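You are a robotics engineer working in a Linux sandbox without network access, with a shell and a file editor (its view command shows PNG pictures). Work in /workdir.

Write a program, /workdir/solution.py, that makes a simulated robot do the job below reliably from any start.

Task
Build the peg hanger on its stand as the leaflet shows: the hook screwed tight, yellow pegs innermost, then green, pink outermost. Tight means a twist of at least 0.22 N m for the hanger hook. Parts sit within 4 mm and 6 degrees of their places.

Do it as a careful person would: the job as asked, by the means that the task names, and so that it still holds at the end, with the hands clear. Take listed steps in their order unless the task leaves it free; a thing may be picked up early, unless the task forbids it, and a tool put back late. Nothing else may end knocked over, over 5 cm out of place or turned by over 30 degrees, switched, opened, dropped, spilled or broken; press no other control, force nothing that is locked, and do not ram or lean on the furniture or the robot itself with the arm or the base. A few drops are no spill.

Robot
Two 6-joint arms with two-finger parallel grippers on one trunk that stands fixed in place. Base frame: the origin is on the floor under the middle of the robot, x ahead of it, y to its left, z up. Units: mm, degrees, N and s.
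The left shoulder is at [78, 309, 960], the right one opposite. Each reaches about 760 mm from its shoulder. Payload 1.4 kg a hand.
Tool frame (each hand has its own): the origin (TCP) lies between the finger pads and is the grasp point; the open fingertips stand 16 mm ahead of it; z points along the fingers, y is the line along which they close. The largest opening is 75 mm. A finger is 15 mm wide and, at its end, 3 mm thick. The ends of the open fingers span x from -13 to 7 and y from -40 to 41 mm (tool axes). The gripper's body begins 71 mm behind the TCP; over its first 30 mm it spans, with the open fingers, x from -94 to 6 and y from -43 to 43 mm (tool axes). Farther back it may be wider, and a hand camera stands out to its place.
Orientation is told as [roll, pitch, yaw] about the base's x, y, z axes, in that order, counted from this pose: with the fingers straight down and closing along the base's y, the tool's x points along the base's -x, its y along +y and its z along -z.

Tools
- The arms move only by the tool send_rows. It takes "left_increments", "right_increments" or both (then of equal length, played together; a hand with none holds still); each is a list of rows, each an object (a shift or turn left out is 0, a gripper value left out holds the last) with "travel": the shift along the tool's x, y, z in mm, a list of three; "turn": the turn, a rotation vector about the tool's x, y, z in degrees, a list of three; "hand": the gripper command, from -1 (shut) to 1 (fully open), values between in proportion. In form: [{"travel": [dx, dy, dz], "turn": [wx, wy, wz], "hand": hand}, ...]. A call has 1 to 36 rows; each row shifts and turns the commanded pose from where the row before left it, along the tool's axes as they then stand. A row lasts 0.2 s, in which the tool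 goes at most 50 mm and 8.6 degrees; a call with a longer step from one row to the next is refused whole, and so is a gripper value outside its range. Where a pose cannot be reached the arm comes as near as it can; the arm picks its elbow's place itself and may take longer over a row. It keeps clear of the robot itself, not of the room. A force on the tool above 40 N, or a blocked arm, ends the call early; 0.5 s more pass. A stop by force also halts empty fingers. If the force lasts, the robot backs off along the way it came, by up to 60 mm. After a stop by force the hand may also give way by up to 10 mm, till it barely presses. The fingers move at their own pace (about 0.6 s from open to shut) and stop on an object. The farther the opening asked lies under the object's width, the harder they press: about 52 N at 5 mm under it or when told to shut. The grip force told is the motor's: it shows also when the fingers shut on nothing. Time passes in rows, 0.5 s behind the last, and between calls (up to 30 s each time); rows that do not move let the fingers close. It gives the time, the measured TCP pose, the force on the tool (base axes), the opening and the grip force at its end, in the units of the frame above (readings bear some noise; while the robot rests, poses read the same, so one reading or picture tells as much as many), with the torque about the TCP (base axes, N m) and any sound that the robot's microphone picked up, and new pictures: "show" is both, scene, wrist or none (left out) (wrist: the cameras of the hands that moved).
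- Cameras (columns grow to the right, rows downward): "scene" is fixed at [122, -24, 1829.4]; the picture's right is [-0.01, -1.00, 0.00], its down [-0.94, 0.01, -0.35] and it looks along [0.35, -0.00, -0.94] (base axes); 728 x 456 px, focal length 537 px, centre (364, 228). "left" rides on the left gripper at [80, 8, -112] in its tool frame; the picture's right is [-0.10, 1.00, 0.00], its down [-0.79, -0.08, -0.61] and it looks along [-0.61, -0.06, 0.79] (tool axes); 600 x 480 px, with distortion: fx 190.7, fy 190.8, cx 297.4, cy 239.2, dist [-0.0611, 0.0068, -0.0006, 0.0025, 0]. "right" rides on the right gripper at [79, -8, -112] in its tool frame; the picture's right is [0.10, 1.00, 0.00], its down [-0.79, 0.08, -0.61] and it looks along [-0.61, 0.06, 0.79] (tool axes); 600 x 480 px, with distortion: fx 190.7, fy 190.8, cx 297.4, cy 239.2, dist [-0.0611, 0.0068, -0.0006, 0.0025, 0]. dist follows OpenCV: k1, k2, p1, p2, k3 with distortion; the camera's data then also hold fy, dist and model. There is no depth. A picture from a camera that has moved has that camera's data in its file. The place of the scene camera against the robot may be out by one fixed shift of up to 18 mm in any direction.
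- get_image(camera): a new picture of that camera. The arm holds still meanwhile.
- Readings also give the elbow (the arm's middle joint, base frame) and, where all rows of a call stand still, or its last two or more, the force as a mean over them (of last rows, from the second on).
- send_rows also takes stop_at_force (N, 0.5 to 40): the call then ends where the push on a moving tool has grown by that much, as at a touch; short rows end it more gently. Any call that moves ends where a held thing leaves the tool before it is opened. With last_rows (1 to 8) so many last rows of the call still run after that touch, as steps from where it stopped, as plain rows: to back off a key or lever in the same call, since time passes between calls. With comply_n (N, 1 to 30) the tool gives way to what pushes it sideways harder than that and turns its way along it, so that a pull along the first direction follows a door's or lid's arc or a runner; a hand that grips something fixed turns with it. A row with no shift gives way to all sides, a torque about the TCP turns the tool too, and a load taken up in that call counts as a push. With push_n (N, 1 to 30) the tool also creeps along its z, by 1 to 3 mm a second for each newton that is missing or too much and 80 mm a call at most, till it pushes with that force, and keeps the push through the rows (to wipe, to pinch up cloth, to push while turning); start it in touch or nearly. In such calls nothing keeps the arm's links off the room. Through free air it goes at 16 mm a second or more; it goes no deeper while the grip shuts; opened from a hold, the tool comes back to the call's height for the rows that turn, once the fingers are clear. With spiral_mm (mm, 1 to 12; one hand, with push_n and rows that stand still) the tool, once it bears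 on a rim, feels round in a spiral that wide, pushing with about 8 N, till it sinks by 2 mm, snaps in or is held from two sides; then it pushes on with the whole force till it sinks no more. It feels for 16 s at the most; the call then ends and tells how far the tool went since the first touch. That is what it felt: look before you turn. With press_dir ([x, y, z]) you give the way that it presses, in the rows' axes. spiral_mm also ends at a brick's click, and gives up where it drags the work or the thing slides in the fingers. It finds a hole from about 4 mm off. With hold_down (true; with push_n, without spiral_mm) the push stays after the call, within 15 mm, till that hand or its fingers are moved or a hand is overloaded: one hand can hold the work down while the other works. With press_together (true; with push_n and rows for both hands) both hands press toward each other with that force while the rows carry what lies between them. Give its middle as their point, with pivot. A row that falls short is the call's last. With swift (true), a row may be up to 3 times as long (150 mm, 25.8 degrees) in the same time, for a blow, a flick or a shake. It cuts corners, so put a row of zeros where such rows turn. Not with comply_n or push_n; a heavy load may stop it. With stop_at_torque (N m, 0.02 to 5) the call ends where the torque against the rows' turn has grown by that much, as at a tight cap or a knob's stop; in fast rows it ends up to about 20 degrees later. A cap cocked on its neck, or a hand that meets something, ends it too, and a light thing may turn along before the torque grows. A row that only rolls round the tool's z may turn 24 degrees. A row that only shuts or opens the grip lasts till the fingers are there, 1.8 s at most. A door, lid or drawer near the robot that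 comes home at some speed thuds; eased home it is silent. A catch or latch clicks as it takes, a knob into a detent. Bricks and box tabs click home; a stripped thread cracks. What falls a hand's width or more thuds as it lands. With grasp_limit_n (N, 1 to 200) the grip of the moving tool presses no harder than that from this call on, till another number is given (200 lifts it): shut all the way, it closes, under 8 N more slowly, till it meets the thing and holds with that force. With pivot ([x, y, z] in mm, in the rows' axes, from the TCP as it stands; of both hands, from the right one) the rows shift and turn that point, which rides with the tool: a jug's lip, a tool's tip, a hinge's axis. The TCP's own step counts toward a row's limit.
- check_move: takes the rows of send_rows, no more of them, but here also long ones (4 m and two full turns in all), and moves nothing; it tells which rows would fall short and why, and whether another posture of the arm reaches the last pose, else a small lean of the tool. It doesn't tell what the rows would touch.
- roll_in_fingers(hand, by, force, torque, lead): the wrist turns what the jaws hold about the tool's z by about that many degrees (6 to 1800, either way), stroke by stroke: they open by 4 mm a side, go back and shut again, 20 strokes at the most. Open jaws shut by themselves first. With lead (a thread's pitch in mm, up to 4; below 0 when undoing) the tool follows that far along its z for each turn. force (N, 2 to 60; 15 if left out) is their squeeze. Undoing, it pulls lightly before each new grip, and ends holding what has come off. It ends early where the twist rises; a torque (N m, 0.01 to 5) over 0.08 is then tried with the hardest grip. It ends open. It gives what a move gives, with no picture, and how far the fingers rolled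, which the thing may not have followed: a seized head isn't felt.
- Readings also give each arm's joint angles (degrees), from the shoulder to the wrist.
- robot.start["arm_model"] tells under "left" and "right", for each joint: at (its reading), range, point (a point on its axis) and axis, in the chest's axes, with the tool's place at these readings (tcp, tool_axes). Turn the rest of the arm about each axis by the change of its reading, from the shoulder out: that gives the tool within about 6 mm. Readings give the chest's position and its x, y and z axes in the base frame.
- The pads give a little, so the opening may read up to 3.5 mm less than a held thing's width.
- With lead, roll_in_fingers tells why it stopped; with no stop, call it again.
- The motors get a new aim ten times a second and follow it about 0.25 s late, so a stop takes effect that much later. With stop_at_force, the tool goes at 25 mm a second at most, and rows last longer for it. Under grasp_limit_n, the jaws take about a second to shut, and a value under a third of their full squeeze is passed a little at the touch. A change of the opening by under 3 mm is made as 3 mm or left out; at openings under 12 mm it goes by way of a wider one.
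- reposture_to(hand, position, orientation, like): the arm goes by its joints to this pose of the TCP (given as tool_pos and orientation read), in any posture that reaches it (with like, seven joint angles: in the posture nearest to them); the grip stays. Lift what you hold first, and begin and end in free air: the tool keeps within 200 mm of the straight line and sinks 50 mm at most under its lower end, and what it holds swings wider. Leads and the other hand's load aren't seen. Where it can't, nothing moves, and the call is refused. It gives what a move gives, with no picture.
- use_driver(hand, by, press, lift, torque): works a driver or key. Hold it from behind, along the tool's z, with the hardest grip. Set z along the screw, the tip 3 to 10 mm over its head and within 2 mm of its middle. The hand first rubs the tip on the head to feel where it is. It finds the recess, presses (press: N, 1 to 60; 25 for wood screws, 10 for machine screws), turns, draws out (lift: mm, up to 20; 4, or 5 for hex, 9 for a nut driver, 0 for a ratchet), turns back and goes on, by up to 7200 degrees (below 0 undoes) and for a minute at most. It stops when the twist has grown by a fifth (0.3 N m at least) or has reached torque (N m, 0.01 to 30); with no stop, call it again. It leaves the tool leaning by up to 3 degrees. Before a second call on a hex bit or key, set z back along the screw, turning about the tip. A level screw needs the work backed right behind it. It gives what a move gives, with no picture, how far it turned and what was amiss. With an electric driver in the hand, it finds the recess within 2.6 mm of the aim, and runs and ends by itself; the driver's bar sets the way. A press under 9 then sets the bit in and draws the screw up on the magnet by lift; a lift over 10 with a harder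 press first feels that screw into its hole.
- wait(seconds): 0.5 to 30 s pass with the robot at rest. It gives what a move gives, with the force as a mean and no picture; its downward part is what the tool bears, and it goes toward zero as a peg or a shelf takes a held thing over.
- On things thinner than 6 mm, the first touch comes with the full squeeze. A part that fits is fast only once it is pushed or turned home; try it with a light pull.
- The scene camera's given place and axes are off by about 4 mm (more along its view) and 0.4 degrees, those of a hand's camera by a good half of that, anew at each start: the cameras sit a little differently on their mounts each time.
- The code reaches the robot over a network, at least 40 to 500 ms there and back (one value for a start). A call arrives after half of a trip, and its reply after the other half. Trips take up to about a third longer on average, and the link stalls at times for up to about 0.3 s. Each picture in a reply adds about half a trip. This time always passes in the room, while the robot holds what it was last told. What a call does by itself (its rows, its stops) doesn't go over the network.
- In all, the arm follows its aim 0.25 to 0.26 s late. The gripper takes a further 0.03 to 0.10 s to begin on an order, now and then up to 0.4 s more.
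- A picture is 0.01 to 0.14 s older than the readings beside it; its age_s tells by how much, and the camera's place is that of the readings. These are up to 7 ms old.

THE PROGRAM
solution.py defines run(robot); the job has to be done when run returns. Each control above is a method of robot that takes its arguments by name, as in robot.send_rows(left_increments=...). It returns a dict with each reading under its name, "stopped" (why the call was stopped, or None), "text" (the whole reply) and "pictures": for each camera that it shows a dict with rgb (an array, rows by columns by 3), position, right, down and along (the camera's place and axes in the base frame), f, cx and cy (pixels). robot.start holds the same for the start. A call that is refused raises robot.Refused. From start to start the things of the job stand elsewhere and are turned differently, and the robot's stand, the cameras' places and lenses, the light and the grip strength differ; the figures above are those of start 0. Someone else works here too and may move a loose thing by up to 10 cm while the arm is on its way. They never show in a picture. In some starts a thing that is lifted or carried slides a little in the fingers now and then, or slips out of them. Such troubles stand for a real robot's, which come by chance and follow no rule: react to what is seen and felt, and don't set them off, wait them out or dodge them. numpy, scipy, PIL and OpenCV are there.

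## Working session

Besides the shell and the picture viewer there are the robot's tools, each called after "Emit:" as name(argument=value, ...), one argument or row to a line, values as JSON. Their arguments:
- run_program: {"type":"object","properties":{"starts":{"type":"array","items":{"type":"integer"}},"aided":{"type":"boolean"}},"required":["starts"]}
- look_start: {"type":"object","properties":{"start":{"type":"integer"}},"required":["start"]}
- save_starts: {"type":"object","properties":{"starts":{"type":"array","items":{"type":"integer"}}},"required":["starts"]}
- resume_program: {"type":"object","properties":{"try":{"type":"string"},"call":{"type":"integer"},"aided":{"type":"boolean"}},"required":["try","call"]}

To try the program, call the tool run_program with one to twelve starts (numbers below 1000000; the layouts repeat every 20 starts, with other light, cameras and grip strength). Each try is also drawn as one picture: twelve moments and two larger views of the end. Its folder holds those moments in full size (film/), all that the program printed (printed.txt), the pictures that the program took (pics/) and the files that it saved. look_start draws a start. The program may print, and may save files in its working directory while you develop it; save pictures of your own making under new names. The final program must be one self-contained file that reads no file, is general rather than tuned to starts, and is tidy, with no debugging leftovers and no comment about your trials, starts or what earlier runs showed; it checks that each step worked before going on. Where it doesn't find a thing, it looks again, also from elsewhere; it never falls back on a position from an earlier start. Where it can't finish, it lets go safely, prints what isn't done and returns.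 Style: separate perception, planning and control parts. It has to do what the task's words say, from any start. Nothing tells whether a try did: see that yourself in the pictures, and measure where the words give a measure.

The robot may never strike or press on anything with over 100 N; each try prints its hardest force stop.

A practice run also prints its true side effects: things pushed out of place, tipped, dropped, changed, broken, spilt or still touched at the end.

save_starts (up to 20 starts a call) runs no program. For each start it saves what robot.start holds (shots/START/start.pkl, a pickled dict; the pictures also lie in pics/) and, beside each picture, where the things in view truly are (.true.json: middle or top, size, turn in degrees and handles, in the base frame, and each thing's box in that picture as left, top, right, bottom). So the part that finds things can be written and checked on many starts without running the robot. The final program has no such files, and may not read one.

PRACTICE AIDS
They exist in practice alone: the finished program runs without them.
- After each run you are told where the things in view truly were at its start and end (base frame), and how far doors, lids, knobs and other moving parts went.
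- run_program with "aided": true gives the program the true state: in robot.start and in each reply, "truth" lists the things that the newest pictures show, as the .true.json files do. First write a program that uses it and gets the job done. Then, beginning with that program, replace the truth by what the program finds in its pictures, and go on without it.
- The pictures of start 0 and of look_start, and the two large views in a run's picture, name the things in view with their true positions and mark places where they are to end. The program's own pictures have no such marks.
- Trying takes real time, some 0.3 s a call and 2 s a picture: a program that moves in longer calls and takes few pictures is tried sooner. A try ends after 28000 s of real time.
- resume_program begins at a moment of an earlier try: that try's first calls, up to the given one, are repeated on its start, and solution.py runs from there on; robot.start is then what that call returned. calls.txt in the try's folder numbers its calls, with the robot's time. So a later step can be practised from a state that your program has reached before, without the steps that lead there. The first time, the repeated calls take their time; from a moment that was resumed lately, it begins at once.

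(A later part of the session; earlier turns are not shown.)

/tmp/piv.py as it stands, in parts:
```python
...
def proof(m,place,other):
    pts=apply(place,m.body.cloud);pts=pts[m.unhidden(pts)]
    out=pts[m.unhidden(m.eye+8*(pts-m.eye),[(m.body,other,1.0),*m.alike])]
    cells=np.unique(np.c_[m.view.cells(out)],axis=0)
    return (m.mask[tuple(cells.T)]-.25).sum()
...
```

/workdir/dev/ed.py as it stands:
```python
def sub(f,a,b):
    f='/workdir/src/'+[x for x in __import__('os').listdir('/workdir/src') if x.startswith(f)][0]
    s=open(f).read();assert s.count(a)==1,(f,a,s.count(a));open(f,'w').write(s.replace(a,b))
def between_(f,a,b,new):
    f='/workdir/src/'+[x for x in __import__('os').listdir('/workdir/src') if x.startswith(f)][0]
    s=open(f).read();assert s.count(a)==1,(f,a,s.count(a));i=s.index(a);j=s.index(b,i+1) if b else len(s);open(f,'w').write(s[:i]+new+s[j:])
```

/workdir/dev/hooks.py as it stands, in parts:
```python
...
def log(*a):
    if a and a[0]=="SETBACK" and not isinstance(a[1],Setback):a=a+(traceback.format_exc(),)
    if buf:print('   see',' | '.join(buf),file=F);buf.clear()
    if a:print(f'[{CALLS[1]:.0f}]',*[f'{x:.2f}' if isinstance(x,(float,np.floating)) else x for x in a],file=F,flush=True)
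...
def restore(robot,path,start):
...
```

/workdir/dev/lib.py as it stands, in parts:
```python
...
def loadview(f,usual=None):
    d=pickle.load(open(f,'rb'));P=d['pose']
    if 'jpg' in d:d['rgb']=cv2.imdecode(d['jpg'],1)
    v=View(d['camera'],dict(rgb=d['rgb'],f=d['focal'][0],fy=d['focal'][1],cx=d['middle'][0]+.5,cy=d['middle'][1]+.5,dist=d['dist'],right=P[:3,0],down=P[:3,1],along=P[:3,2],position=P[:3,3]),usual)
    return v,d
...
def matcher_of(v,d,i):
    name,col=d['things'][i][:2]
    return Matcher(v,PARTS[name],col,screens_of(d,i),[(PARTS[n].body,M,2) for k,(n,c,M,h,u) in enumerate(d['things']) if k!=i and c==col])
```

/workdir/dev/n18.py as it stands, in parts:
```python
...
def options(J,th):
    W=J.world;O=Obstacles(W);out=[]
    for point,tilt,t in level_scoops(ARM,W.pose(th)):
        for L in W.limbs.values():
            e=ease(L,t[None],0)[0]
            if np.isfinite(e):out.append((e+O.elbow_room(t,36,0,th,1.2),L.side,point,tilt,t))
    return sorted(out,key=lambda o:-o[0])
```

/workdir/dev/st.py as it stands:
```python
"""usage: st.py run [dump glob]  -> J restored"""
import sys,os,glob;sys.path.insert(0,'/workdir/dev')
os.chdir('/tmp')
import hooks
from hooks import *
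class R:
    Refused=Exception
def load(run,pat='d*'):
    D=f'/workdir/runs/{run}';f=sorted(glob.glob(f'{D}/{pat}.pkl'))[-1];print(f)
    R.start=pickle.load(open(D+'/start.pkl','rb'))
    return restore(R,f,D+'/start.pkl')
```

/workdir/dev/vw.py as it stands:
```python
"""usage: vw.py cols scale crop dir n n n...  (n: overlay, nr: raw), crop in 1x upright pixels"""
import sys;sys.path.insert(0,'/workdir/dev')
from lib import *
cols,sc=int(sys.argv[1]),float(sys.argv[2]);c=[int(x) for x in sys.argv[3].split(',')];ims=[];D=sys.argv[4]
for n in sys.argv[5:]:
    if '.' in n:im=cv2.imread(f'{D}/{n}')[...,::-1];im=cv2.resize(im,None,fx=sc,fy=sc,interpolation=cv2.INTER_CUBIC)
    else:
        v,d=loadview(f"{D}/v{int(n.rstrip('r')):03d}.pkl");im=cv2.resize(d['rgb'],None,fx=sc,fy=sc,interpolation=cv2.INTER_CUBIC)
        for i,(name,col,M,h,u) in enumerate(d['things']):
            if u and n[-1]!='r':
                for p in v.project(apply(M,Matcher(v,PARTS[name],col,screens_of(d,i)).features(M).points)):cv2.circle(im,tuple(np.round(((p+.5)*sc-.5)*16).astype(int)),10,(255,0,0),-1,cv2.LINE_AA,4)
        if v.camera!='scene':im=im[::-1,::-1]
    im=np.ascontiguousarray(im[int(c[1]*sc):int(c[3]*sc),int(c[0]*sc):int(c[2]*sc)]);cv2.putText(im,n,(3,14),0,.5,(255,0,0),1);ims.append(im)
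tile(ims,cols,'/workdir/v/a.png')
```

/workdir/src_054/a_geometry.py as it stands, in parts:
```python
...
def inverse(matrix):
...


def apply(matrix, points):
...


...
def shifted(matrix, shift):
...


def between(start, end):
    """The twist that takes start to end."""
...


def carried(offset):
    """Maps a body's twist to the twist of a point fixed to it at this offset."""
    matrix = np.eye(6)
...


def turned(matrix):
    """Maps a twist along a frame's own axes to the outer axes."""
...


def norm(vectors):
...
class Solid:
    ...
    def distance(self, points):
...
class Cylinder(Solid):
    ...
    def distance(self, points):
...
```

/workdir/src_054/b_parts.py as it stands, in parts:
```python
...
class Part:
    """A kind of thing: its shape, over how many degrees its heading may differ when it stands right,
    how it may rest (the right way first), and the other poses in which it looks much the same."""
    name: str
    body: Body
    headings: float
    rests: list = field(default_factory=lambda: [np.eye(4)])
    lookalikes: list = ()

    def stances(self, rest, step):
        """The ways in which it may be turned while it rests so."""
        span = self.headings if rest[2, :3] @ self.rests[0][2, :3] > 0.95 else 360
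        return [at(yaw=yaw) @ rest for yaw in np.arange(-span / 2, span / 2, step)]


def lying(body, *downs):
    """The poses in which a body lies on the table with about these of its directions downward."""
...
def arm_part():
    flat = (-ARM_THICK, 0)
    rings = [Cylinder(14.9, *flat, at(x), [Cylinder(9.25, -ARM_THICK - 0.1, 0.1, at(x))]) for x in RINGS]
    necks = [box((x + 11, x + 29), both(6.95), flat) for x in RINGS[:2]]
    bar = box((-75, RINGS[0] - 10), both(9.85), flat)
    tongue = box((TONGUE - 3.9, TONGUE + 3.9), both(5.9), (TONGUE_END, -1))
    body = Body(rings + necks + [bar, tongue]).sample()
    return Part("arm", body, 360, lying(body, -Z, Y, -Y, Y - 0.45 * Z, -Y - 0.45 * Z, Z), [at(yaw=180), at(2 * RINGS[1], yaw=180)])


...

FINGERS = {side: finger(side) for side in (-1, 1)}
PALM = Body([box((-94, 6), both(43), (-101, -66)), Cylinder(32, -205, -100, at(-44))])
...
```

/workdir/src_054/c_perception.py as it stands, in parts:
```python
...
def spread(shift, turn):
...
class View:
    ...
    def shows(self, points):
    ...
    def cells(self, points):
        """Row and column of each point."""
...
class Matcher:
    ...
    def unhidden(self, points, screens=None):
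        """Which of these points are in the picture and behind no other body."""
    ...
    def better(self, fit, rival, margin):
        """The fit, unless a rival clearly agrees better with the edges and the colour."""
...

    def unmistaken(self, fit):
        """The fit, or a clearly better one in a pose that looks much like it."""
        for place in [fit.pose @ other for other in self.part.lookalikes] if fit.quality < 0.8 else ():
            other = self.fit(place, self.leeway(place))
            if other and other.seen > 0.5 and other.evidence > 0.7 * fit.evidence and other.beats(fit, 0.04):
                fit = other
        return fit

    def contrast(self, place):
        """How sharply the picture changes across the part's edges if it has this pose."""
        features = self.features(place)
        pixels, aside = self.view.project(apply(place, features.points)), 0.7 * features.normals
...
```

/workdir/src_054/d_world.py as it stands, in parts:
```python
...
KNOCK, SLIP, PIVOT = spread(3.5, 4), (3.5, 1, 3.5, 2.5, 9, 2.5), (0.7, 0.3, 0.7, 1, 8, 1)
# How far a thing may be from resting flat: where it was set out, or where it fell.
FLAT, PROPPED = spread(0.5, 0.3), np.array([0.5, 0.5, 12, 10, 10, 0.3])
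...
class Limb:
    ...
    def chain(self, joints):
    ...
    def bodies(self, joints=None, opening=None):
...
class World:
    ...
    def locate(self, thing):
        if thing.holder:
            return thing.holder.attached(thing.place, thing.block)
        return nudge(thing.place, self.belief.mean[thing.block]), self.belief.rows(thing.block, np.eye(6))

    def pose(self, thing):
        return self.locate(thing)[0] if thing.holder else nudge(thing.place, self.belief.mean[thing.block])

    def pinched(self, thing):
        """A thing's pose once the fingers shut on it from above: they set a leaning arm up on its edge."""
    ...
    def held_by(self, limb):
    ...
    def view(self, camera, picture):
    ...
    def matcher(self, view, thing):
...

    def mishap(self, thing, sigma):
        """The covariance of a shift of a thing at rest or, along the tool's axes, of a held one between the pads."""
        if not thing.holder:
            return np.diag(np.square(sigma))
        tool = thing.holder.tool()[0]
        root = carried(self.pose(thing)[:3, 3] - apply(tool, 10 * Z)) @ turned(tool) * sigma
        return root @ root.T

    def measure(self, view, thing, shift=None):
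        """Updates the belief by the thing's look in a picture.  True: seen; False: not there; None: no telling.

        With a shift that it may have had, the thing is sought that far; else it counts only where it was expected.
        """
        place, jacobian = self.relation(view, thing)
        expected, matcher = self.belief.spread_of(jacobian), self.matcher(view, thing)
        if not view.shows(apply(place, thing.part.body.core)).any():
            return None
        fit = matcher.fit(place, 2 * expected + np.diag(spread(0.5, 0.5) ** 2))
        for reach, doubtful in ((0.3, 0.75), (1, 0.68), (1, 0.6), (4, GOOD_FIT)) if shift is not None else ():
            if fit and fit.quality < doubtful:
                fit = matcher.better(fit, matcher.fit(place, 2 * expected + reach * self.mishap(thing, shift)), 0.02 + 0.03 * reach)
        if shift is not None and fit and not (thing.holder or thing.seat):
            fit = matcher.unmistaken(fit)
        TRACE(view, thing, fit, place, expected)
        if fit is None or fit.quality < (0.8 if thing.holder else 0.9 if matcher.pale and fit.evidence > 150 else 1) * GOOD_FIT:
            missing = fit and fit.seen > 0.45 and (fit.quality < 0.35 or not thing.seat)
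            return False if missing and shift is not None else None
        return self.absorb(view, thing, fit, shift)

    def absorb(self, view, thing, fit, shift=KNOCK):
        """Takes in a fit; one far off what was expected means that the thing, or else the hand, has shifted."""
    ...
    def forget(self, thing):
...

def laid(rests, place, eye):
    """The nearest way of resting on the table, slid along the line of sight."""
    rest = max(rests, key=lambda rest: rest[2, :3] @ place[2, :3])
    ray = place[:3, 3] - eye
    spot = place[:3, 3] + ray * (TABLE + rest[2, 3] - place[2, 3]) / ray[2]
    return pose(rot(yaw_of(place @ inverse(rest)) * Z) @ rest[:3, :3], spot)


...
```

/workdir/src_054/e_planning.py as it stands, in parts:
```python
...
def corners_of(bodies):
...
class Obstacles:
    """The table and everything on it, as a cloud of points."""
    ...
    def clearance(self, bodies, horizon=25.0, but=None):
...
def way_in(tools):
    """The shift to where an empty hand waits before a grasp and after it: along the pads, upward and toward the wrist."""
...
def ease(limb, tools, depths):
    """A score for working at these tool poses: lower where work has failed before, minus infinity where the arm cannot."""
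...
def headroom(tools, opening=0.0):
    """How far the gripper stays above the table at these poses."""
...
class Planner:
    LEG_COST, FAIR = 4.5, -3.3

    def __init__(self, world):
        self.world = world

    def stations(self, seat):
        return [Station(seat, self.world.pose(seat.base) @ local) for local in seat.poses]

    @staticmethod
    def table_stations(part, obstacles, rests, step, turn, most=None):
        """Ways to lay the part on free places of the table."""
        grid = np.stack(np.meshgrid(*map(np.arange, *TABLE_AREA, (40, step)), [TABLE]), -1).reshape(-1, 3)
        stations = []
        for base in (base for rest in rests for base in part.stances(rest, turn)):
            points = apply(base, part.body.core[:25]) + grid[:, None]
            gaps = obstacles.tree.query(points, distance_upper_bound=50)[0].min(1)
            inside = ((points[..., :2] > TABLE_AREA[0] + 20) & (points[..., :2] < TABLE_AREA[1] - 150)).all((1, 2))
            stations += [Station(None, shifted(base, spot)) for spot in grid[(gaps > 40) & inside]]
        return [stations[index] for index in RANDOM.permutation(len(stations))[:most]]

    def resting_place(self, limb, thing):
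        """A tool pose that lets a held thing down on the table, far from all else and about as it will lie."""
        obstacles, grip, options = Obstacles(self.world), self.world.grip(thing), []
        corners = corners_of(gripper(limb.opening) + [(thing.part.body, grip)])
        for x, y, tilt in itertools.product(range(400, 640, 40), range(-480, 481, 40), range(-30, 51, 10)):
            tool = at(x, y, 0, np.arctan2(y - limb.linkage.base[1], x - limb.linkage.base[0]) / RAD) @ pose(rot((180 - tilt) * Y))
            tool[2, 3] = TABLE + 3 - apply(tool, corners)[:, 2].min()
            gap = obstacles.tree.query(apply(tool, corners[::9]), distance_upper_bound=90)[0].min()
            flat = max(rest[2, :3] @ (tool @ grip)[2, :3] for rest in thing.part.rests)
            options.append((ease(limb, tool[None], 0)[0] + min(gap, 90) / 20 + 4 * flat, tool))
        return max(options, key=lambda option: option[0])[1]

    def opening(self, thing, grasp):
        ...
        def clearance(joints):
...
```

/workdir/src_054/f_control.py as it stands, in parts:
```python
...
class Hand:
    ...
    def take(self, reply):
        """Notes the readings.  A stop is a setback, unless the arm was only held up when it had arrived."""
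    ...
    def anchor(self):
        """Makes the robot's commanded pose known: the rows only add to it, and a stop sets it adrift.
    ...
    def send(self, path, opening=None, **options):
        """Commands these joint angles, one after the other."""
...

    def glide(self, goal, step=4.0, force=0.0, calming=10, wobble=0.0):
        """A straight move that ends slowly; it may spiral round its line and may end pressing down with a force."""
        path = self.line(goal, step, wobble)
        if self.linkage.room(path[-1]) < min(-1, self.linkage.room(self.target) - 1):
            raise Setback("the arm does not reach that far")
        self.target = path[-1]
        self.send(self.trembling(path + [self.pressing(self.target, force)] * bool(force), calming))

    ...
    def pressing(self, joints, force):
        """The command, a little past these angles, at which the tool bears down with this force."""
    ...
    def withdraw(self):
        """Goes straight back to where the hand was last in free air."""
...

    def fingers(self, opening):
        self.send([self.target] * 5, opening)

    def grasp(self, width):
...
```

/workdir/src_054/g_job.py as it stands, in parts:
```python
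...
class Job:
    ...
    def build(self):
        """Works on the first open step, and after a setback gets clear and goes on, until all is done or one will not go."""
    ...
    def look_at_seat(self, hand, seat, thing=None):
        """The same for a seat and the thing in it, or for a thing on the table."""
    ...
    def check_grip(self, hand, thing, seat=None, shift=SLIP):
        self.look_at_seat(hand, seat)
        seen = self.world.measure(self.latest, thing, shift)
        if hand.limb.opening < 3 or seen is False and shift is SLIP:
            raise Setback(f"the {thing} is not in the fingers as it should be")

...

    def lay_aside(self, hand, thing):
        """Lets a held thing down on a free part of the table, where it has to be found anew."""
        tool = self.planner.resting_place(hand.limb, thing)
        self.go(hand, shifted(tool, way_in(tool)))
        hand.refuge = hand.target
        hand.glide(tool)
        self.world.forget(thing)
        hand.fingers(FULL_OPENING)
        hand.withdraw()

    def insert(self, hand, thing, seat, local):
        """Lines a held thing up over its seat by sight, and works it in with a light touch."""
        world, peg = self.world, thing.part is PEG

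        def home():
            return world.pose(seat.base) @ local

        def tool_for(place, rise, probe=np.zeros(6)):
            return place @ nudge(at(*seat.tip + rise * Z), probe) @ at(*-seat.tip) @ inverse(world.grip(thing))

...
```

```bash
cd /workdir && python3 - <<'E'
import sys;sys.path.insert(0,'dev')
from ed import *
sub('b_','''    how it may rest (the right way first), and the other poses in which it looks much the same."""''','''    how it may rest (the right way first), the other poses in which it looks much the same, and those
    in which only a small piece of it lies elsewhere."""''')
sub('b_','''    lookalikes: list = ()
''','''    lookalikes: list = ()
    twins: list = ()
''')
sub('b_','''    return Part("arm", body, 360, lying(body, -Z, Y, -Y, Y - 0.45 * Z, -Y - 0.45 * Z, Z), [at(yaw=180), at(2 * RINGS[1], yaw=180)])
''','''    rests = lying(body, -Z, Y, -Y, Y - 0.45 * Z, -Y - 0.45 * Z, Z, -X)
    return Part("arm", body, 360, rests, [at(yaw=180), at(2 * RINGS[1], yaw=180)], [pose(rot(180 * X), -ARM_THICK * Z)])
''')
sub('c_','''    def unmistaken(self, fit):
        """The fit, or a clearly better one in a pose that looks much like it."""
''','''    def proof(self, place, other):
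        """How much speaks for a pose in those pixels that the part covers in it and not in the other."""
        points = apply(place, self.body.cloud)
        points = points[self.unhidden(points)]
        points = points[self.unhidden(self.eye + 8 * (points - self.eye), [(self.body, other, 1), *self.alike])]
        return (self.mask[tuple(np.unique(self.view.cells(points), axis=1))] - 0.25).sum()

    def fuller(self, fit, rival, margin):
        """The fit, unless a rival agrees as well with the edges and clearly better with where the colour shows."""
        if rival is None or rival.quality < max(GOOD_FIT, fit.quality - 0.04):
            return fit
        return rival if self.proof(rival.pose, fit.pose) > self.proof(fit.pose, rival.pose) + margin else fit

    def unmistaken(self, fit):
        """The fit, or a clearly better one in a pose that looks much like it."""
''')
sub('c_','''                fit = other
        return fit
''','''                fit = other
        for place in [fit.pose @ twin for twin in self.part.twins]:
            if self.proof(place, fit.pose) > self.proof(fit.pose, place):
                fit = self.fuller(fit, self.fit(place, np.diag(spread(1.5, 1.5) ** 2)), 6)
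        return fit
''')
sub('d_','''    def mishap(self, thing, sigma):
        """The covariance of a shift of a thing at rest or, along the tool's axes, of a held one between the pads."""
        if not thing.holder:
            return np.diag(np.square(sigma))
        tool = thing.holder.tool()[0]
        root = carried(self.pose(thing)[:3, 3] - apply(tool, 10 * Z)) @ turned(tool) * sigma
        return root @ root.T
''','''    @staticmethod
    def mishap(thing, place, sigma):
        """The covariance of a shift of a thing at rest or, along the tool's axes, of a held one between the pads."""
        if not thing.holder:
            return np.diag(np.square(sigma))
        pads = thing.holder.tool()[0] @ PADS
        root = carried(place[:3, 3] - pads[:3, 3]) @ turned(pads) * sigma
        return root @ root.T

    def dangling(self, matcher, thing, fit):
        """The fit of a held thing, or a better one in which its weight has swung it far round between the pads."""
        pads = thing.holder.tool()[0] @ PADS
        for angle in (-25, 25, -45, 45, -65, 65):
            place = pads @ pose(rot(angle * Y)) @ inverse(pads) @ self.pose(thing)
            fit = matcher.fuller(fit, matcher.fit(place, self.mishap(thing, place, SLIP) + np.diag(spread(0.7, 0.7) ** 2)), 15)
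        return fit
''')
sub('d_','''        fit = matcher.fit(place, 2 * expected + np.diag(spread(0.5, 0.5) ** 2))
''','''        fit = first = matcher.fit(place, 2 * expected + np.diag(spread(0.5, 0.5) ** 2))
''')
sub('d_','''                fit = matcher.better(fit, matcher.fit(place, 2 * expected + reach * self.mishap(thing, shift)), 0.02 + 0.03 * reach)
''','''                rival = matcher.fit(place, 2 * expected + reach * self.mishap(thing, place, shift))
                fit = matcher.better(fit, rival, 0.02 + 0.03 * reach)
        if shift is SLIP and thing.part is ARM and first and first.quality < 0.68:
            fit = self.dangling(matcher, thing, fit)
''')
sub('d_','''            if thing.holder:
                axes = turned(thing.holder.tool()[0])
                self.belief.covariance[thing.block, thing.block] += axes.T @ self.mishap(thing, shift) @ axes
            elif norm(moved[3:]) > 90:
                self.put(thing, fit.pose, spread(10, 5))
                return self.absorb(view, thing, fit)
            elif thing.loose:
''','''            if norm(moved[3:]) > (SWING if thing.holder else 90):
                self.put(thing, fit.pose, spread(3, 5), self.locate(thing), thing.holder)
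                return self.absorb(view, thing, fit)
            if thing.holder:
                axes = turned(thing.holder.tool()[0])
                self.belief.covariance[thing.block, thing.block] += axes.T @ self.mishap(thing, place, shift) @ axes
            elif thing.loose:
''')
sub('d_','''# How far a thing may be from resting flat''','''# A thing that has turned between the pads by more degrees than this is in another grip altogether.
SWING = 20.0
# How far a thing may be from resting flat''')
sub('b_','''FINGERS = {side''','''# Where the pads bear on what they hold.
PADS = at(z=10)
FINGERS = {side''')
sub('e_','''    def resting_place(self, limb, thing):
        """A tool pose that lets a held thing down on the table, far from all else and about as it will lie."""
''','''    def resting_place(self, limb, thing):
        """A tool pose at which a held thing touches the table, far from all else and about as it will lie,
        and how far the tool has to sink from there until it does lie."""
''')
sub('e_','''            flat = max(rest[2, :3] @ (tool @ grip)[2, :3] for rest in thing.part.rests)
            options.append((ease(limb, tool[None], 0)[0] + min(gap, 90) / 20 + 4 * flat, tool))
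        return max(options, key=lambda option: option[0])[1]
''','''            rest = nearest_rest(thing.part.rests, tool @ grip)
            sinking = min((tool @ PADS - rest @ inverse(grip) @ PADS)[2, 3] - TABLE, headroom(tool, FULL_OPENING) - 4)
            options.append((ease(limb, tool[None], 0)[0] + min(gap, 90) / 20 + 4 * rest[2, :3] @ (tool @ grip)[2, :3], tool, sinking))
        return max(options, key=lambda option: option[0])[1:]
''')
sub('d_','''def laid(rests, place, eye):
    """The nearest way of resting on the table, slid along the line of sight."""
    rest = max(rests, key=lambda rest: rest[2, :3] @ place[2, :3])
    ray = place[:3, 3] - eye
''','''def nearest_rest(rests, place):
    return max(rests, key=lambda rest: rest[2, :3] @ place[2, :3])


def laid(rests, place, eye):
    """The nearest way of resting on the table, slid along the line of sight."""
    rest, ray = nearest_rest(rests, place), place[:3, 3] - eye
''')
sub('f_','''    def glide(self, goal, step=4.0, force=0.0, calming=10, wobble=0.0):''','''    def glide(self, goal, step=4.0, force=0.0, calming=10, wobble=0.0, **options):''')
sub('f_','''[self.pressing(self.target, force)] * bool(force), calming))''','''[self.pressing(self.target, force)] * bool(force), calming), **options)''')
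sub('f_','''    def fingers(self, opening):
        self.send([self.target] * 5, opening)
''','''    def fingers(self, opening, **options):
        self.send([self.target] * 5, opening, **options)
''')
sub('g_','''        self.look_at_seat(hand, seat)
        seen = self.world.measure(self.latest, thing, shift)
        if hand.limb.opening < 3 or seen is False and shift is SLIP:
''','''        self.look_at_seat(hand, seat)
        grip, seen = self.world.grip(thing), self.world.measure(self.latest, thing, shift)
        if hand.limb.opening < 3 or seen is False and shift is SLIP or norm(between(grip, self.world.grip(thing))[3:]) > SWING:
''')
between_('g_','''    def lay_aside(self, hand, thing):''','''    def insert(''','''    def lay_aside(self, hand, thing):
        """Lets a held thing down on a free part of the table, where it has to be found anew.

        Once it touches, the grip is eased, so that it turns between the pads until it lies.
        """
        tool, sinking = self.planner.resting_place(hand.limb, thing)
        above = shifted(tool, way_in(tool))
        if norm(between(hand.tool(), above)) > 50:
            self.go(hand, above)
        hand.refuge = hand.target
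        hand.glide(tool)
        self.world.forget(thing)
        try:
            hand.glide(shifted(tool, -sinking * Z), 3, calming=4, grasp_limit_n=2)
        finally:
            hand.fingers(FULL_OPENING, grasp_limit_n=200)
        hand.withdraw()

''')
E
grep -n "DUMP" runs/054_start188/log.txt | head -8; cat dev/res.py; cat dev/full.py
```

```text
1:[0] DUMP d0000_find_the_parts_1 call 0 real 0 cpu 1
54:[83] DUMP d0023_put_the_hub_on_the_stand_1 call 23 real 115 cpu 20
93:[160] DUMP d0054_put_the_arms_into_the_hub_1 call 54 real 165 cpu 25
119:[214] DUMP d0075_put_the_arms_into_the_hub_2 call 75 real 204 cpu 30
148:[278] DUMP d0100_put_the_arms_into_the_hub_3 call 100 real 250 cpu 35
166:[326] DUMP d0117_put_the_arms_into_the_hub_4 call 117 real 283 cpu 40
230:[462] DUMP d0171_put_the_arms_into_the_hub_5 call 171 real 408 cpu 55
234:[477] DUMP d0173_put_the_arms_into_the_hub_6 call 173 real 425 cpu 59
import sys,glob;sys.path.insert(0,'/workdir/dev')
import hooks
from hooks import *
CASES=[('051_start179',752),('051_start177',729),('051_start173',644),('051_start172',714),('051_start169',647),('051_start173',756)]
def when(run,call):
    return next(float(l.split()[1]) for l in open(f'/workdir/runs/{run}/calls.txt') if l.split()[0]==str(call))
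def run(robot):
    r,c=min(CASES,key=lambda k:abs(when(*k)-robot.start['time']));D=f'/workdir/runs/{r}/'
    J=restore(robot,glob.glob(D+f'd{c:04d}*')[0],D+'start.pkl');J.square=J.square@at(yaw=-0.35)
    try:J.build();log('FINAL',np.array(list(J.askew().values())))
    except Exception:log(traceback.format_exc());print(traceback.format_exc())
    log('END')
import sys;sys.path.insert(0,'/workdir/dev')
import hooks
from hooks import *
def run(robot):
    J=job(robot)
    try:J.build()
    except Exception:log(traceback.format_exc());print(traceback.format_exc())
    log('END')
```

```bash
cd /workdir && awk '$2>360 && $2<378' runs/054_start188/calls.txt; cat > solution.py <<'E'
import sys,glob;sys.path.insert(0,'/workdir/dev')
import hooks
from hooks import *
def run(robot):
    if robot.start['time']>350:
        D='/workdir/runs/054_start188/'
        J=restore(robot,glob.glob(D+'d0171*')[0],D+'start.pkl');W=J.world;h=J.hands['right'];arm=W.held_by(h.limb)
        d=pickle.load(open(D+'v051.pkl','rb'));M=[t[2] for t in d['things'] if t[3]][0]
        arm.place=inverse(d['tools']['right'][0])@M;W.belief.mean[arm.block]=0
        h.take(robot.start);h.anchor();h.refuge=None
    else:
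        D='/workdir/runs/054_start199/'
        J=restore(robot,glob.glob(D+'d0111*')[0],D+'start.pkl')
    J.steps=lambda s=J.steps:list(s())[:4]
    try:J.build()
    except Exception:log(traceback.format_exc());print(traceback.format_exc())
    log('END')
E
```

```text
127 362.6 s send_rows
128 362.9 s get_image
129 371.9 s send_rows
130 372.3 s get_image
131 376.8 s send_rows
```

Emit:
resume_program(
  try="054_start188",
  call=129,
)

```text
start 188: the program ran to its end; ended at 656 s after 89 calls; force stops 0; side effects: none; picture: runs/056_start188/film.png
truly, at the start (base frame, mm): hanger hub middle [698.0, 226.0, 765.0], turned -108.0 degrees; hanger arm middle [379.0, 240.0, 761.0], turned -67.0 degrees; hanger arm middle [425.0, 260.0, 761.0], turned -67.0 degrees; hanger arm middle [471.0, 279.0, 761.0], turned -67.0 degrees; hanger arm middle [517.0, 299.0, 761.0], turned -67.0 degrees; hanging peg middle [510.0, -369.0, 797.0], turned -90.0 degrees; hanging peg middle [460.0, -231.0, 797.0], turned -90.0 degrees; hanging peg middle [460.0, -369.0, 797.0], turned -90.0 degrees; hanging peg middle [560.0, -369.0, 797.0], turned -90.0 degrees; hanging peg middle [460.0, -323.0, 797.0], turned -90.0 degrees; hanging peg middle [510.0, -277.0, 797.0], turned -90.0 degrees; hanging peg middle [560.0, -231.0, 797.0], turned -90.0 degrees; hanging peg middle [510.0, -231.0, 797.0], turned -90.0 degrees; hanging peg middle [560.0, -277.0, 797.0], turned -90.0 degrees; hanging peg middle [560.0, -323.0, 797.0], turned -90.0 degrees; hanging peg middle [460.0, -277.0, 797.0], turned -90.0 degrees
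truly, at the end (base frame, mm): hanger hub middle [535.0, 0.0, 850.0], turned -135.0 degrees; hanger arm middle [473.0, -62.0, 846.0], turned -135.0 degrees; hanger arm middle [597.0, 63.0, 846.0], turned 45.0 degrees; hanger arm middle [473.0, 62.0, 846.0], turned 135.0 degrees; hanger arm middle [597.0, -62.0, 846.0], turned -45.0 degrees; hanging peg middle [510.0, -369.0, 797.0], turned -90.0 degrees; hanging peg middle [460.0, -231.0, 797.0], turned -90.0 degrees; hanging peg middle [460.0, -369.0, 797.0], turned -90.0 degrees; hanging peg middle [560.0, -369.0, 797.0], turned -90.0 degrees; hanging peg middle [460.0, -323.0, 797.0], turned -90.0 degrees; hanging peg middle [510.0, -277.0, 797.0], turned -90.0 degrees; hanging peg middle [560.0, -231.0, 797.0], turned -90.0 degrees; hanging peg middle [510.0, -231.0, 797.0], turned -90.0 degrees; hanging peg middle [560.0, -277.0, 797.0], turned -90.0 degrees; hanging peg middle [560.0, -323.0, 797.0], turned -90.0 degrees; hanging peg middle [460.0, -277.0, 797.0], turned -90.0 degrees
```

Emit:
resume_program(
  try="054_start199",
  call=111,
)

```text
start 199: the program ran to its end; ended at 664 s after 133 calls; force stops 0; side effects: none; picture: runs/057_start199/film.png
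truly, at the start (base frame, mm): hanger hub middle [692.0, 205.0, 765.0], turned -109.0 degrees; hanger arm middle [409.0, 189.0, 761.0], turned -51.0 degrees; hanger arm middle [448.0, 220.0, 761.0], turned -51.0 degrees; hanger arm middle [486.0, 252.0, 761.0], turned -51.0 degrees; hanger arm middle [525.0, 284.0, 761.0], turned -51.0 degrees; hanging peg middle [510.0, -369.0, 797.0], turned -90.0 degrees; hanging peg middle [460.0, -231.0, 797.0], turned -90.0 degrees; hanging peg middle [460.0, -369.0, 797.0], turned -90.0 degrees; hanging peg middle [560.0, -369.0, 797.0], turned -90.0 degrees; hanging peg middle [460.0, -323.0, 797.0], turned -90.0 degrees; hanging peg middle [510.0, -277.0, 797.0], turned -90.0 degrees; hanging peg middle [560.0, -231.0, 797.0], turned -90.0 degrees; hanging peg middle [510.0, -231.0, 797.0], turned -90.0 degrees; hanging peg middle [560.0, -277.0, 797.0], turned -90.0 degrees; hanging peg middle [560.0, -323.0, 797.0], turned -90.0 degrees; hanging peg middle [460.0, -277.0, 797.0], turned -90.0 degrees
truly, at the end (base frame, mm): hanger hub middle [535.0, 0.0, 850.0], turned -135.0 degrees; hanger arm middle [597.0, 62.0, 846.0], turned 45.0 degrees; hanger arm middle [597.0, -63.0, 846.0], turned -45.0 degrees; hanger arm middle [473.0, -62.0, 846.0], turned -135.0 degrees; hanger arm middle [473.0, 62.0, 846.0], turned 135.0 degrees; hanging peg middle [510.0, -369.0, 797.0], turned -90.0 degrees; hanging peg middle [460.0, -231.0, 797.0], turned -90.0 degrees; hanging peg middle [460.0, -369.0, 797.0], turned -90.0 degrees; hanging peg middle [560.0, -369.0, 797.0], turned -90.0 degrees; hanging peg middle [460.0, -323.0, 797.0], turned -90.0 degrees; hanging peg middle [510.0, -277.0, 797.0], turned -90.0 degrees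; hanging peg middle [560.0, -231.0, 797.0], turned -90.0 degrees; hanging peg middle [510.0, -231.0, 797.0], turned -90.0 degrees; hanging peg middle [560.0, -277.0, 797.0], turned -90.0 degrees; hanging peg middle [560.0, -323.0, 797.0], turned -90.0 degrees; hanging peg middle [460.0, -277.0, 797.0], turned -90.0 degrees
```

```bash
cd /workdir && for r in 056_start188 057_start199; do echo == $r; grep -E "SETBACK|FIND|FOUND|JUDGE|Traceback|TEXT|PLAN|PLACED|shut|grip" runs/$r/log.txt | cut -c1-170; done
```

```text
== 056_start188
[373] PLAN blue arm right -2.75 19.90 [597.31  63.52 897.72] [599.07  64.16 860.66] True [ 0.44  0.45 -0.78]
[376] SETBACK the blue arm is not in the fingers as it should be
[379] SETBACK no way to bring the blue arm to its place
[416] FIND ['blue arm']
[422] FOUND blue arm [ 453.77 -510.93  757.26] [-0.13 -0.02  0.99] -27.74 
[422] PLAN blue arm right -1.66 19.70 [ 453.77 -510.93  757.26] [600.42  62.28 861.44] True [ 0.51  0.48 -0.72]
[443] shut 18.90 19.70
[447] grip [ 0.53  0.26 -0.71 -0.05  0.1   0.23]
[484] PLACED blue arm [-2.62  1.74 -0.95 -1.04  1.74  1.67]
[484] JUDGE blue arm [-0.84 -0.56  1.88] 1.39 True
[484] PLAN blue arm left -4.56 29.80 [377.72 239.42 776.62] [400.     0.   759.77] False [ 0.02 -0.03 -1.  ]
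[517] shut 28.70 29.80
[521] grip [-0.68  0.1   0.9   0.25 -0.25  0.08]
[542] PLACED blue arm [-0.1   0.55  0.34  0.22  0.06 -0.37]
[542] PLAN blue arm right -1.24 19.70 [399.9    0.55 760.11] [474.57 -60.34 864.82] True [ 0.28  0.28 -0.92]
[577] shut 18.90 19.70
[581] grip [ 0.19  0.11 -0.51 -0.19 -0.03  0.06]
[611] PLACED blue arm [-1.52 -2.34 -1.92  2.5  -1.62  0.25]
[611] JUDGE blue arm [-1.06 -0.91  1.78] 2.00 True
[647] JUDGE blue arm [0.07 1.23 0.97] 2.09 True
[647] JUDGE blue arm [0.16 0.27 1.  ] 1.97 True
[647] JUDGE blue arm [-0.47 -0.25  1.03] 2.44 True
[647] JUDGE blue arm [-0.3  -0.75  1.12] 2.60 True
== 057_start199
[0] FIND ['blue arm']
[302] FOUND blue arm [ 443.85 -121.63  761.05] [-0.03 -0.06  1.  ] -13.85 
[302] PLAN blue arm right -1.70 19.70 [ 443.85 -121.63  761.05] [596.69  59.69 862.34] True [ 0.47  0.44 -0.76]
[315] SETBACK the blue arm has moved
[319] PLAN blue arm left -5.32 29.80 [408.76 189.04 776.73] [400.     0.   759.77] False [ 0.15  0.15 -0.98]
[347] shut 28.80 29.80
[351] grip [-1.25 -0.11 -0.32 -0.1   0.73  0.33]
[374] PLACED blue arm [-2.62  2.05  0.68  0.11 -0.04 -0.03]
[374] PLAN blue arm right -1.39 19.70 [397.38   2.05 760.45] [596.27  59.77 862.29] True [ 0.47  0.44 -0.76]
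[407] shut 19.00 19.70
[410] grip [-0.4   0.36 -0.88 -0.22 -0.24  0.33]
[443] PLACED blue arm [ 1.47  0.52 -2.1  -0.96  3.23 -0.02]
[443] JUDGE blue arm [-0.75 -0.55  1.67] 1.70 True
[443] PLAN blue arm right -14.22 29.80 [ 446.91 -123.29  740.74] [ 360. -240.  740.] False [-0.   -0.22 -0.98]
[498] shut 28.80 29.80
[501] grip [-0.27 -0.09 -2.    1.35  0.78  0.85]
[522] PLACED blue arm [ 1.49  0.37  2.09  0.39 -0.87  0.39]
[522] PLAN blue arm right -8.09 29.80 [ 361.49 -239.63  742.09] [ 360. -480.  815.] False [-0.   -0.81 -0.58]
[538] TEXT right ['the right forearm leant on something, up to 6 N']
[540] shut 28.80 29.80
[544] grip [ 2.17 -0.32  0.22  0.19 -0.7  -0.18]
[564] PLACED blue arm [-0.11 -3.65  2.49 -0.15  0.44  0.31]
[564] PLAN blue arm right -3.37 19.70 [ 359.89 -483.65  817.49] [471.3  -62.05 863.29] True [ 0.62  0.6  -0.51]
[587] shut 19.00 19.70
[590] grip [ 0.87 -0.63 -1.2   0.34 -0.44 -0.13]
[623] PLACED blue arm [-0.87 -1.27 -2.44  1.95 -2.08  0.46]
[623] JUDGE blue arm [-0.56 -0.6   1.48] 1.83 True
[656] JUDGE blue arm [-0.33  0.22  0.83] 2.25 True
[656] JUDGE blue arm [-0.33 -0.13  1.02] 2.42 True
[656] JUDGE blue arm [-0.15 -0.16  0.82] 2.48 True
[656] JUDGE blue arm [0.09 0.35 0.63] 1.94 True
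```

View /workdir/runs/057_start199/film.png

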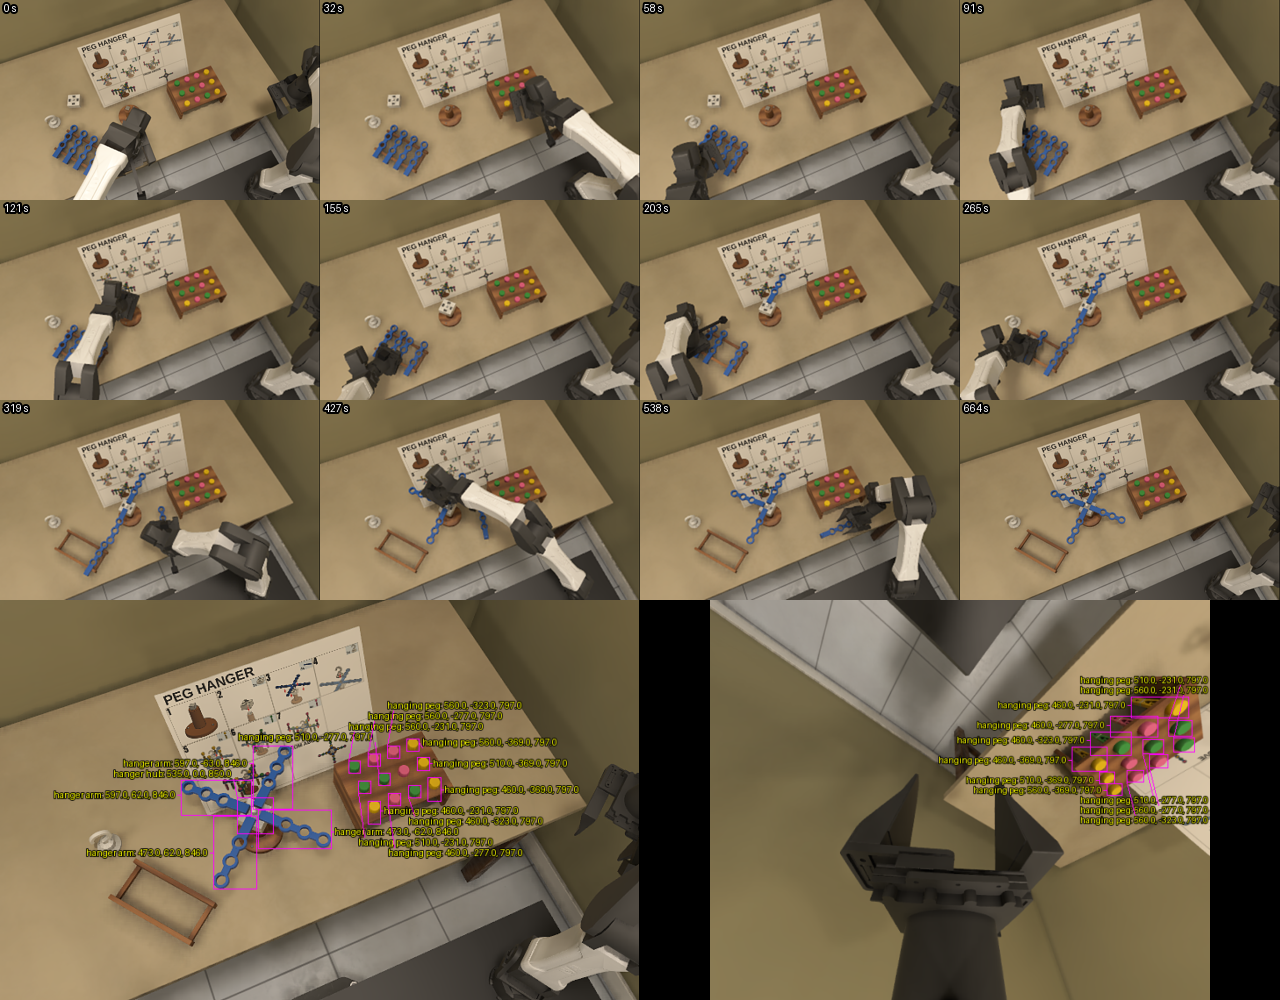

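```bash
cd /workdir && awk '/\[522\] DUMP/{f=1} f' runs/057_start199/log.txt | head -16 | cut -c1-200; ls runs/057_start199/*.pkl | grep d0; cat > /tmp/cl.py <<'E'
import sys;sys.path.insert(0,'/workdir/dev')
from st import *
import re
J=load('057_start199',sys.argv[1]) if 0 else None
D='/workdir/runs/057_start199/';R.start=pickle.load(open('/workdir/runs/054_start199/start.pkl','rb'))
f=sorted(glob.glob(D+'d0*'))[int(sys.argv[1])];print(f)
J=restore(R,f,'/workdir/runs/054_start199/start.pkl');W=J.world;L=W.limbs['right']
O=Obstacles(W)
for l in open(D+'log.txt'):
    m=re.match(r'\[(\d+)\]   miss right \[(.*?)\] \[(.*?)\] \[(.*?)\]',l)
    if m and 522<int(m[1])<545:
        j=np.array(m[4].split(),float);B=L.bodies(j,43)
        print(m[1],j,[round(O.clearance([b],60),1) for b in B],[round(TRUNK.distance(corners_of([b])).min()) for b in B],L.chain(j)[1][2:5].round())
E
python3 /tmp/cl.py 4; grep -l "leant" runs/*/log.txt | wc -l;  grep -h "leant" runs/0[345]*/log.txt | cut -c1-150 | head -20
```

```text
[522] DUMP d0083_put_the_arms_into_the_hub_5 call 83 real 247 cpu 26
[522] PLAN blue arm right -8.09 29.80 [ 361.49 -239.63  742.09] [ 360. -480.  815.] False [-0.   -0.81 -0.58]
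[530]   miss right [ 2.01 -0.9  -0.3  -0.06 -0.15  0.03] [ 0.04  0.79 -0.05] [-19.4   37.33 116.19  40.62  56.83  64.19]
   see #26 | stand 0.86/0.4/83 3.0 X2 | arm 0.91/1.0/283 1.0 X7 | peg 0.67/0.6/105 1.5 X6 | peg 0.80/0.5/87 0.4 X3
[530] pick [  0.67  12.89 -38.65  -0.58   0.49  -0.05] [-0.03  0.29  0.14 -0.33  0.41 -0.2 ]
[534]   miss right [ 1.15 -1.2   3.01  0.03 -0.28 -0.19] [ 0.72  0.27 -0.19] [-17.08  42.26 117.78  32.73  56.9   67.25]
   see #27 | stand 0.83/0.2/54 1.4 X3 | arm 0.88/1.0/348 0.5 X7 | peg 0.68/0.7/187 0.9 X8 | peg 0.65/0.6/167 1.3 X15
[534] pick [-0.5   0.37 -1.9  -0.26  0.4  -0.03] [ 0.17  0.4   0.07 -0.58  0.78 -0.24]
[538] TEXT right ['the right forearm leant on something, up to 6 N']
[538]   miss right [ 1.3   0.48 -0.28 -0.05 -0.13 -0.04] [ 1.05 -0.14  0.82] [-16.89  43.15 117.5   32.31  57.25  67.59]
   see #28 | stand 0.87/0.2/45 1.5 X1 | arm 0.90/1.0/356 0.7 X2 | peg 0.66/0.7/179 0.7 X2 | peg 0.71/0.7/183 1.7 X11
[538] pick [-0.03  1.96  0.03 -0.07  0.19  0.1 ] [ 0.24  0.43  0.11 -0.59  0.94 -0.25]
[540] shut 28.80 29.80
   see #29 | stand 0.96/0.4/73 0.2 X1 | arm 0.92/0.9/314 1.2 X1
[544] grip [ 2.17 -0.32  0.22  0.19 -0.7  -0.18]
[551]   miss right [ 1.01  0.07  1.46 -0.32 -0.03  0.06] [0.08 0.04 0.02] [ -6.48  14.54 122.93  33.66 144.09  76.68]
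runs/057_start199/d0000_put_the_arms_into_the_hub_1.pkl
runs/057_start199/d0007_put_the_arms_into_the_hub_2.pkl
runs/057_start199/d0028_put_the_arms_into_the_hub_3.pkl
runs/057_start199/d0054_put_the_arms_into_the_hub_4.pkl
runs/057_start199/d0083_put_the_arms_into_the_hub_5.pkl
runs/057_start199/d0099_put_the_arms_into_the_hub_6.pkl
runs/057_start199/d0122_check_the_arms_1.pkl
/workdir/runs/057_start199/d0083_put_the_arms_into_the_hub_5.pkl
530 [-19.4   37.33 116.19  40.62  56.83  64.19] [np.float64(28.4), np.float64(15.7), np.float64(25.6), np.float64(58.3), 60, 60, np.float64(55.9)] [164, 232, 167, 187, -21, 136, 162] [[ 224. -361. 1173.]
 [ 376. -416.  980.]
 [ 360. -410.  908.]]
534 [-17.08  42.26 117.78  32.73  56.9   67.25] [np.float64(7.2), np.float64(6.0), np.float64(25.2), np.float64(50.5), 60, np.float64(56.4), np.float64(26.5)] [164, 232, 168, 189, -22, 128, 162] [[ 243. -360. 1159.]
 [ 375. -401.  948.]
 [ 361. -396.  876.]]
538 [-16.89  43.15 117.5   32.31  57.25  67.59] [np.float64(4.4), np.float64(4.3), np.float64(21.1), np.float64(50.0), 60, np.float64(54.1), np.float64(25.7)] [164, 232, 168, 190, -22, 126, 163] [[ 246. -360. 1157.]
 [ 376. -400.  944.]
 [ 361. -395.  872.]]
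1
[538] TEXT right ['the right forearm leant on something, up to 6 N']
```

```bash
cd /workdir && python3 - <<'E'
import sys;sys.path.insert(0,'dev')
from ed import *
sub('e_','''            gap = obstacles.tree.query(apply(tool, corners[::9]), distance_upper_bound=90)[0].min()
''','''            points = apply(tool, corners[::9])
            gap = min(90, obstacles.tree.query(points)[0].min(), 40 + TABLE_AREA[1, 1] - np.abs(points[:, 1]).max())
''')
sub('e_','''+ min(gap, 90) / 20 + 4''','''+ gap / 20 + 4''')
E
cat > /tmp/flip2.py <<'E'
import sys;sys.path.insert(0,'/workdir/dev')
from lib import *
import glob,multiprocessing as mp
def one(f):
    d=pickle.load(open(f,'rb'))
    if not any(n=='arm' and u and (h or M[2,3]<800) for n,c,M,h,u in d['things']):return []
    v,d=loadview(f);res=[]
    for i,(n,c,M,h,u) in enumerate(d['things']):
        if n=='arm' and u and not h and M[2,3]<800:
            m=matcher_of(v,d,i);a=m.fit(M,np.diag(spread(1,1)**2))
            if a and a.quality>.5:
                b=m.unmistaken(a);P=a.pose@ARM.twins[0]
                res.append(('loose',f[5:],b.pose[2,2]*a.pose[2,2]<0,a.quality,b.quality,m.proof(P,a.pose)-m.proof(a.pose,P)))
        elif n=='arm' and u and h and v.camera!='scene':
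            m=matcher_of(v,d,i);a=b=m.fit(M,np.diag(spread(.7,.7)**2))
            if a and a.quality<.72:
                pads=d['tools'][v.camera][0]@PADS
                for ang in (-25,25,-45,45,-65,65):
                    P=pads@pose(rot(ang*Y))@inverse(pads)@M
                    root=carried(P[:3,3]-pads[:3,3])@turned(pads)*SLIP
                    b=m.fuller(b,m.fit(P,root@root.T+np.diag(spread(.7,.7)**2)),15)
                res.append(('held',f[5:],b is not a,a.quality,b.quality,norm(between(a.pose,b.pose)[3:])))
    return res
if __name__=='__main__':
    fs=[f for r in sorted(glob.glob(sys.argv[1])) for f in sorted(glob.glob(r+'/v*.pkl'))[:90]]
    n=collections.Counter();top=[]
    with mp.Pool(2) as p:
        for r in p.imap(one,fs,20):
            for x in r:
                n[x[0]]+=1
                if x[0]=='loose':top.append((x[5],x[1]))
                if x[2]:print(*[f'{y:.2f}' if isinstance(y,float) else y for y in x],flush=True)
    print(n,sorted(top)[::-1][:8])
E
time python3 /tmp/flip2.py 'runs/051_*'
```

```text
held 051_start179/v025.pkl True 0.71 0.76 14.62
held 051_start179/v026.pkl True 0.69 0.76 14.64
Counter({'loose': 790, 'held': 31}) [(np.float64(3.5), '051_start173/v062.pkl'), (np.float64(2.25), '051_start168/v063.pkl'), (np.float64(1.75), '051_start174/v003.pkl'), (np.float64(1.0), '051_start173/v059.pkl'), (np.float64(0.5), '051_start173/v057.pkl'), (np.float64(0.5), '051_start170/v003.pkl'), (np.float64(0.25), '051_start171/v030.pkl'), (np.float64(0.25), '051_start168/v048.pkl')]
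real	1m22.792s
user	2m32.351s
sys	0m8.065s
```

```bash
cd /workdir && grep -E -B1 -A1 "#2[3-8] " runs/051_start179/log.txt | cut -c1-200; python3 dev/vw.py 4 2.4 215,160,385,340 runs/051_start179 24 25 25r 26r; time python3 /tmp/flip2.py 'runs/04[2367]_*'
```

```text
[146]   miss left [ 1.02  1.01  0.75  0.08 -0.36  0.09] [0.03 0.   0.09] [ -6.55  33.19 120.73  -1.47  53.02 -47.11]
   see #23 | stand - | arm 0.75/1.0/182 0.9 X1 | arm 0.82/0.5/154 0.5 X2 | arm 0.77/0.7/197 4.3 X66
[146] pick [ 1.52  0.34  1.55 -0.02 -0.43  0.12] [-0.31  0.29  0.06 -0.01  0.14  0.22]
[148] shut 28.90 29.80
   see #24 | stand 0.87/0.4/37 0.9 X1 | arm 0.86/0.9/173 1.5 X1
[151] grip [ 0.47 -0.29 -1.71 -0.    0.15 -1.  ]
[158]   miss left [ 1.34  0.13  4.95 -0.44 -0.77 -0.1 ] [ 0.59 -0.4   1.47] [ 30.67  54.77  51.92  29.38  76.67 -10.95]
   see #25 | stand - | hub 0.80/0.8/235 0.6 X2 | arm 0.79/0.8/165 0.3 X0
[162]   miss left [-2.22 -0.68 -2.21 -0.25 -0.24 -0.08] [ 1.12 -0.3   3.5 ] [ 30.86  56.33  50.98  29.63  77.1  -11.21]
[165]   miss left [ 0.18  0.52 -0.61 -0.1  -0.39  0.23] [ 0.28 -0.51  2.48] [ 30.86  56.33  50.98  29.63  77.1  -11.21]
   see #26 | stand - | hub 0.80/0.9/246 0.8 X0 | arm 0.73/0.8/162 0.5 X1
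[165] hover [-0.51  0.65 28.11] [-0.    0.17 -0.06]
   see #27 | stand 0.83/0.1/56 3.8 X35 | hub 0.81/1.0/275 3.4 X17 | arm 0.57/0.8/125 0.5 X1
[169] sink 0 [ 0.07 -0.44  6.41] [1.06 1.04 0.21] [ 0.22 -1.32  0.81 -0.5  -0.52 -0.42]
   see #28 | stand 0.79/0.2/77 2.0 X26 | hub 0.82/1.0/264 1.7 X8 | arm 0.61/0.6/91 0.2 X2
[173] sink 0 [0.12 0.08 0.99] [-0.12 -0.16 -1.71] [ 2.37 -0.57 -0.19  0.19 -0.49  1.08]
Counter({'loose': 1606, 'held': 75}) [(np.float64(3.75), '046_start148/v061.pkl'), (np.float64(3.75), '043_start146/v046.pkl'), (np.float64(3.25), '043_start146/v008.pkl'), (np.float64(3.0), '043_start141/v062.pkl'), (np.float64(3.0), '043_start140/v065.pkl'), (np.float64(2.5), '043_start145/v045.pkl'), (np.float64(2.25), '046_start150/v061.pkl'), (np.float64(2.0), '043_start142/v003.pkl')]
real	2m55.403s
user	5m16.172s
sys	0m17.900s
```

View /workdir/v/a.png

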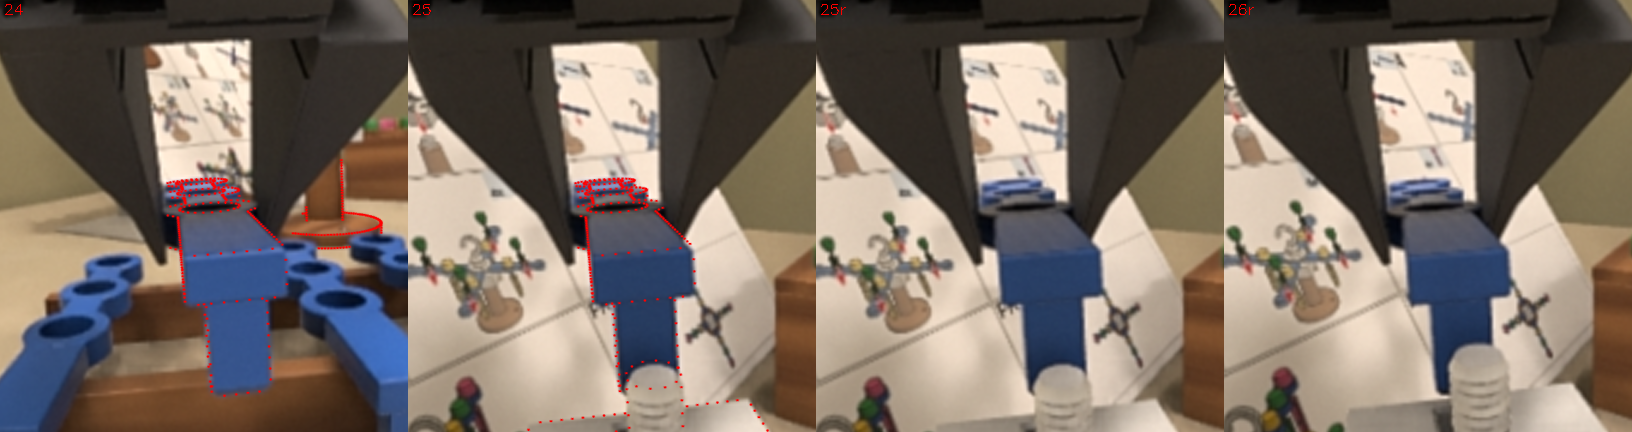

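```bash
cd /workdir && python3 - <<'E'
import sys;sys.path.insert(0,'dev')
from ed import *
between_('d_','''    def dangling(self''','''    def measure(''','''    def dangling(self, matcher, thing, fit):
        """The fit of a held thing, or a better one in which its weight has swung it far round between the pads."""
        pads, before = thing.holder.tool()[0] @ PADS, self.pose(thing)
        for angle in (-30, 30, -48, 48, -66, 66):
            place = pads @ pose(rot(angle * Y)) @ inverse(pads) @ before
            rival = matcher.fit(place, self.mishap(thing, place, SLIP) + np.diag(spread(0.7, 0.7) ** 2))
            if rival and norm(between(before, rival.pose)[3:]) > SWING:
                fit = matcher.fuller(fit, rival, 15)
        return fit

''')
E
cp -r src src_058; cp dev/full.py solution.py
```

```text
(no output)
```

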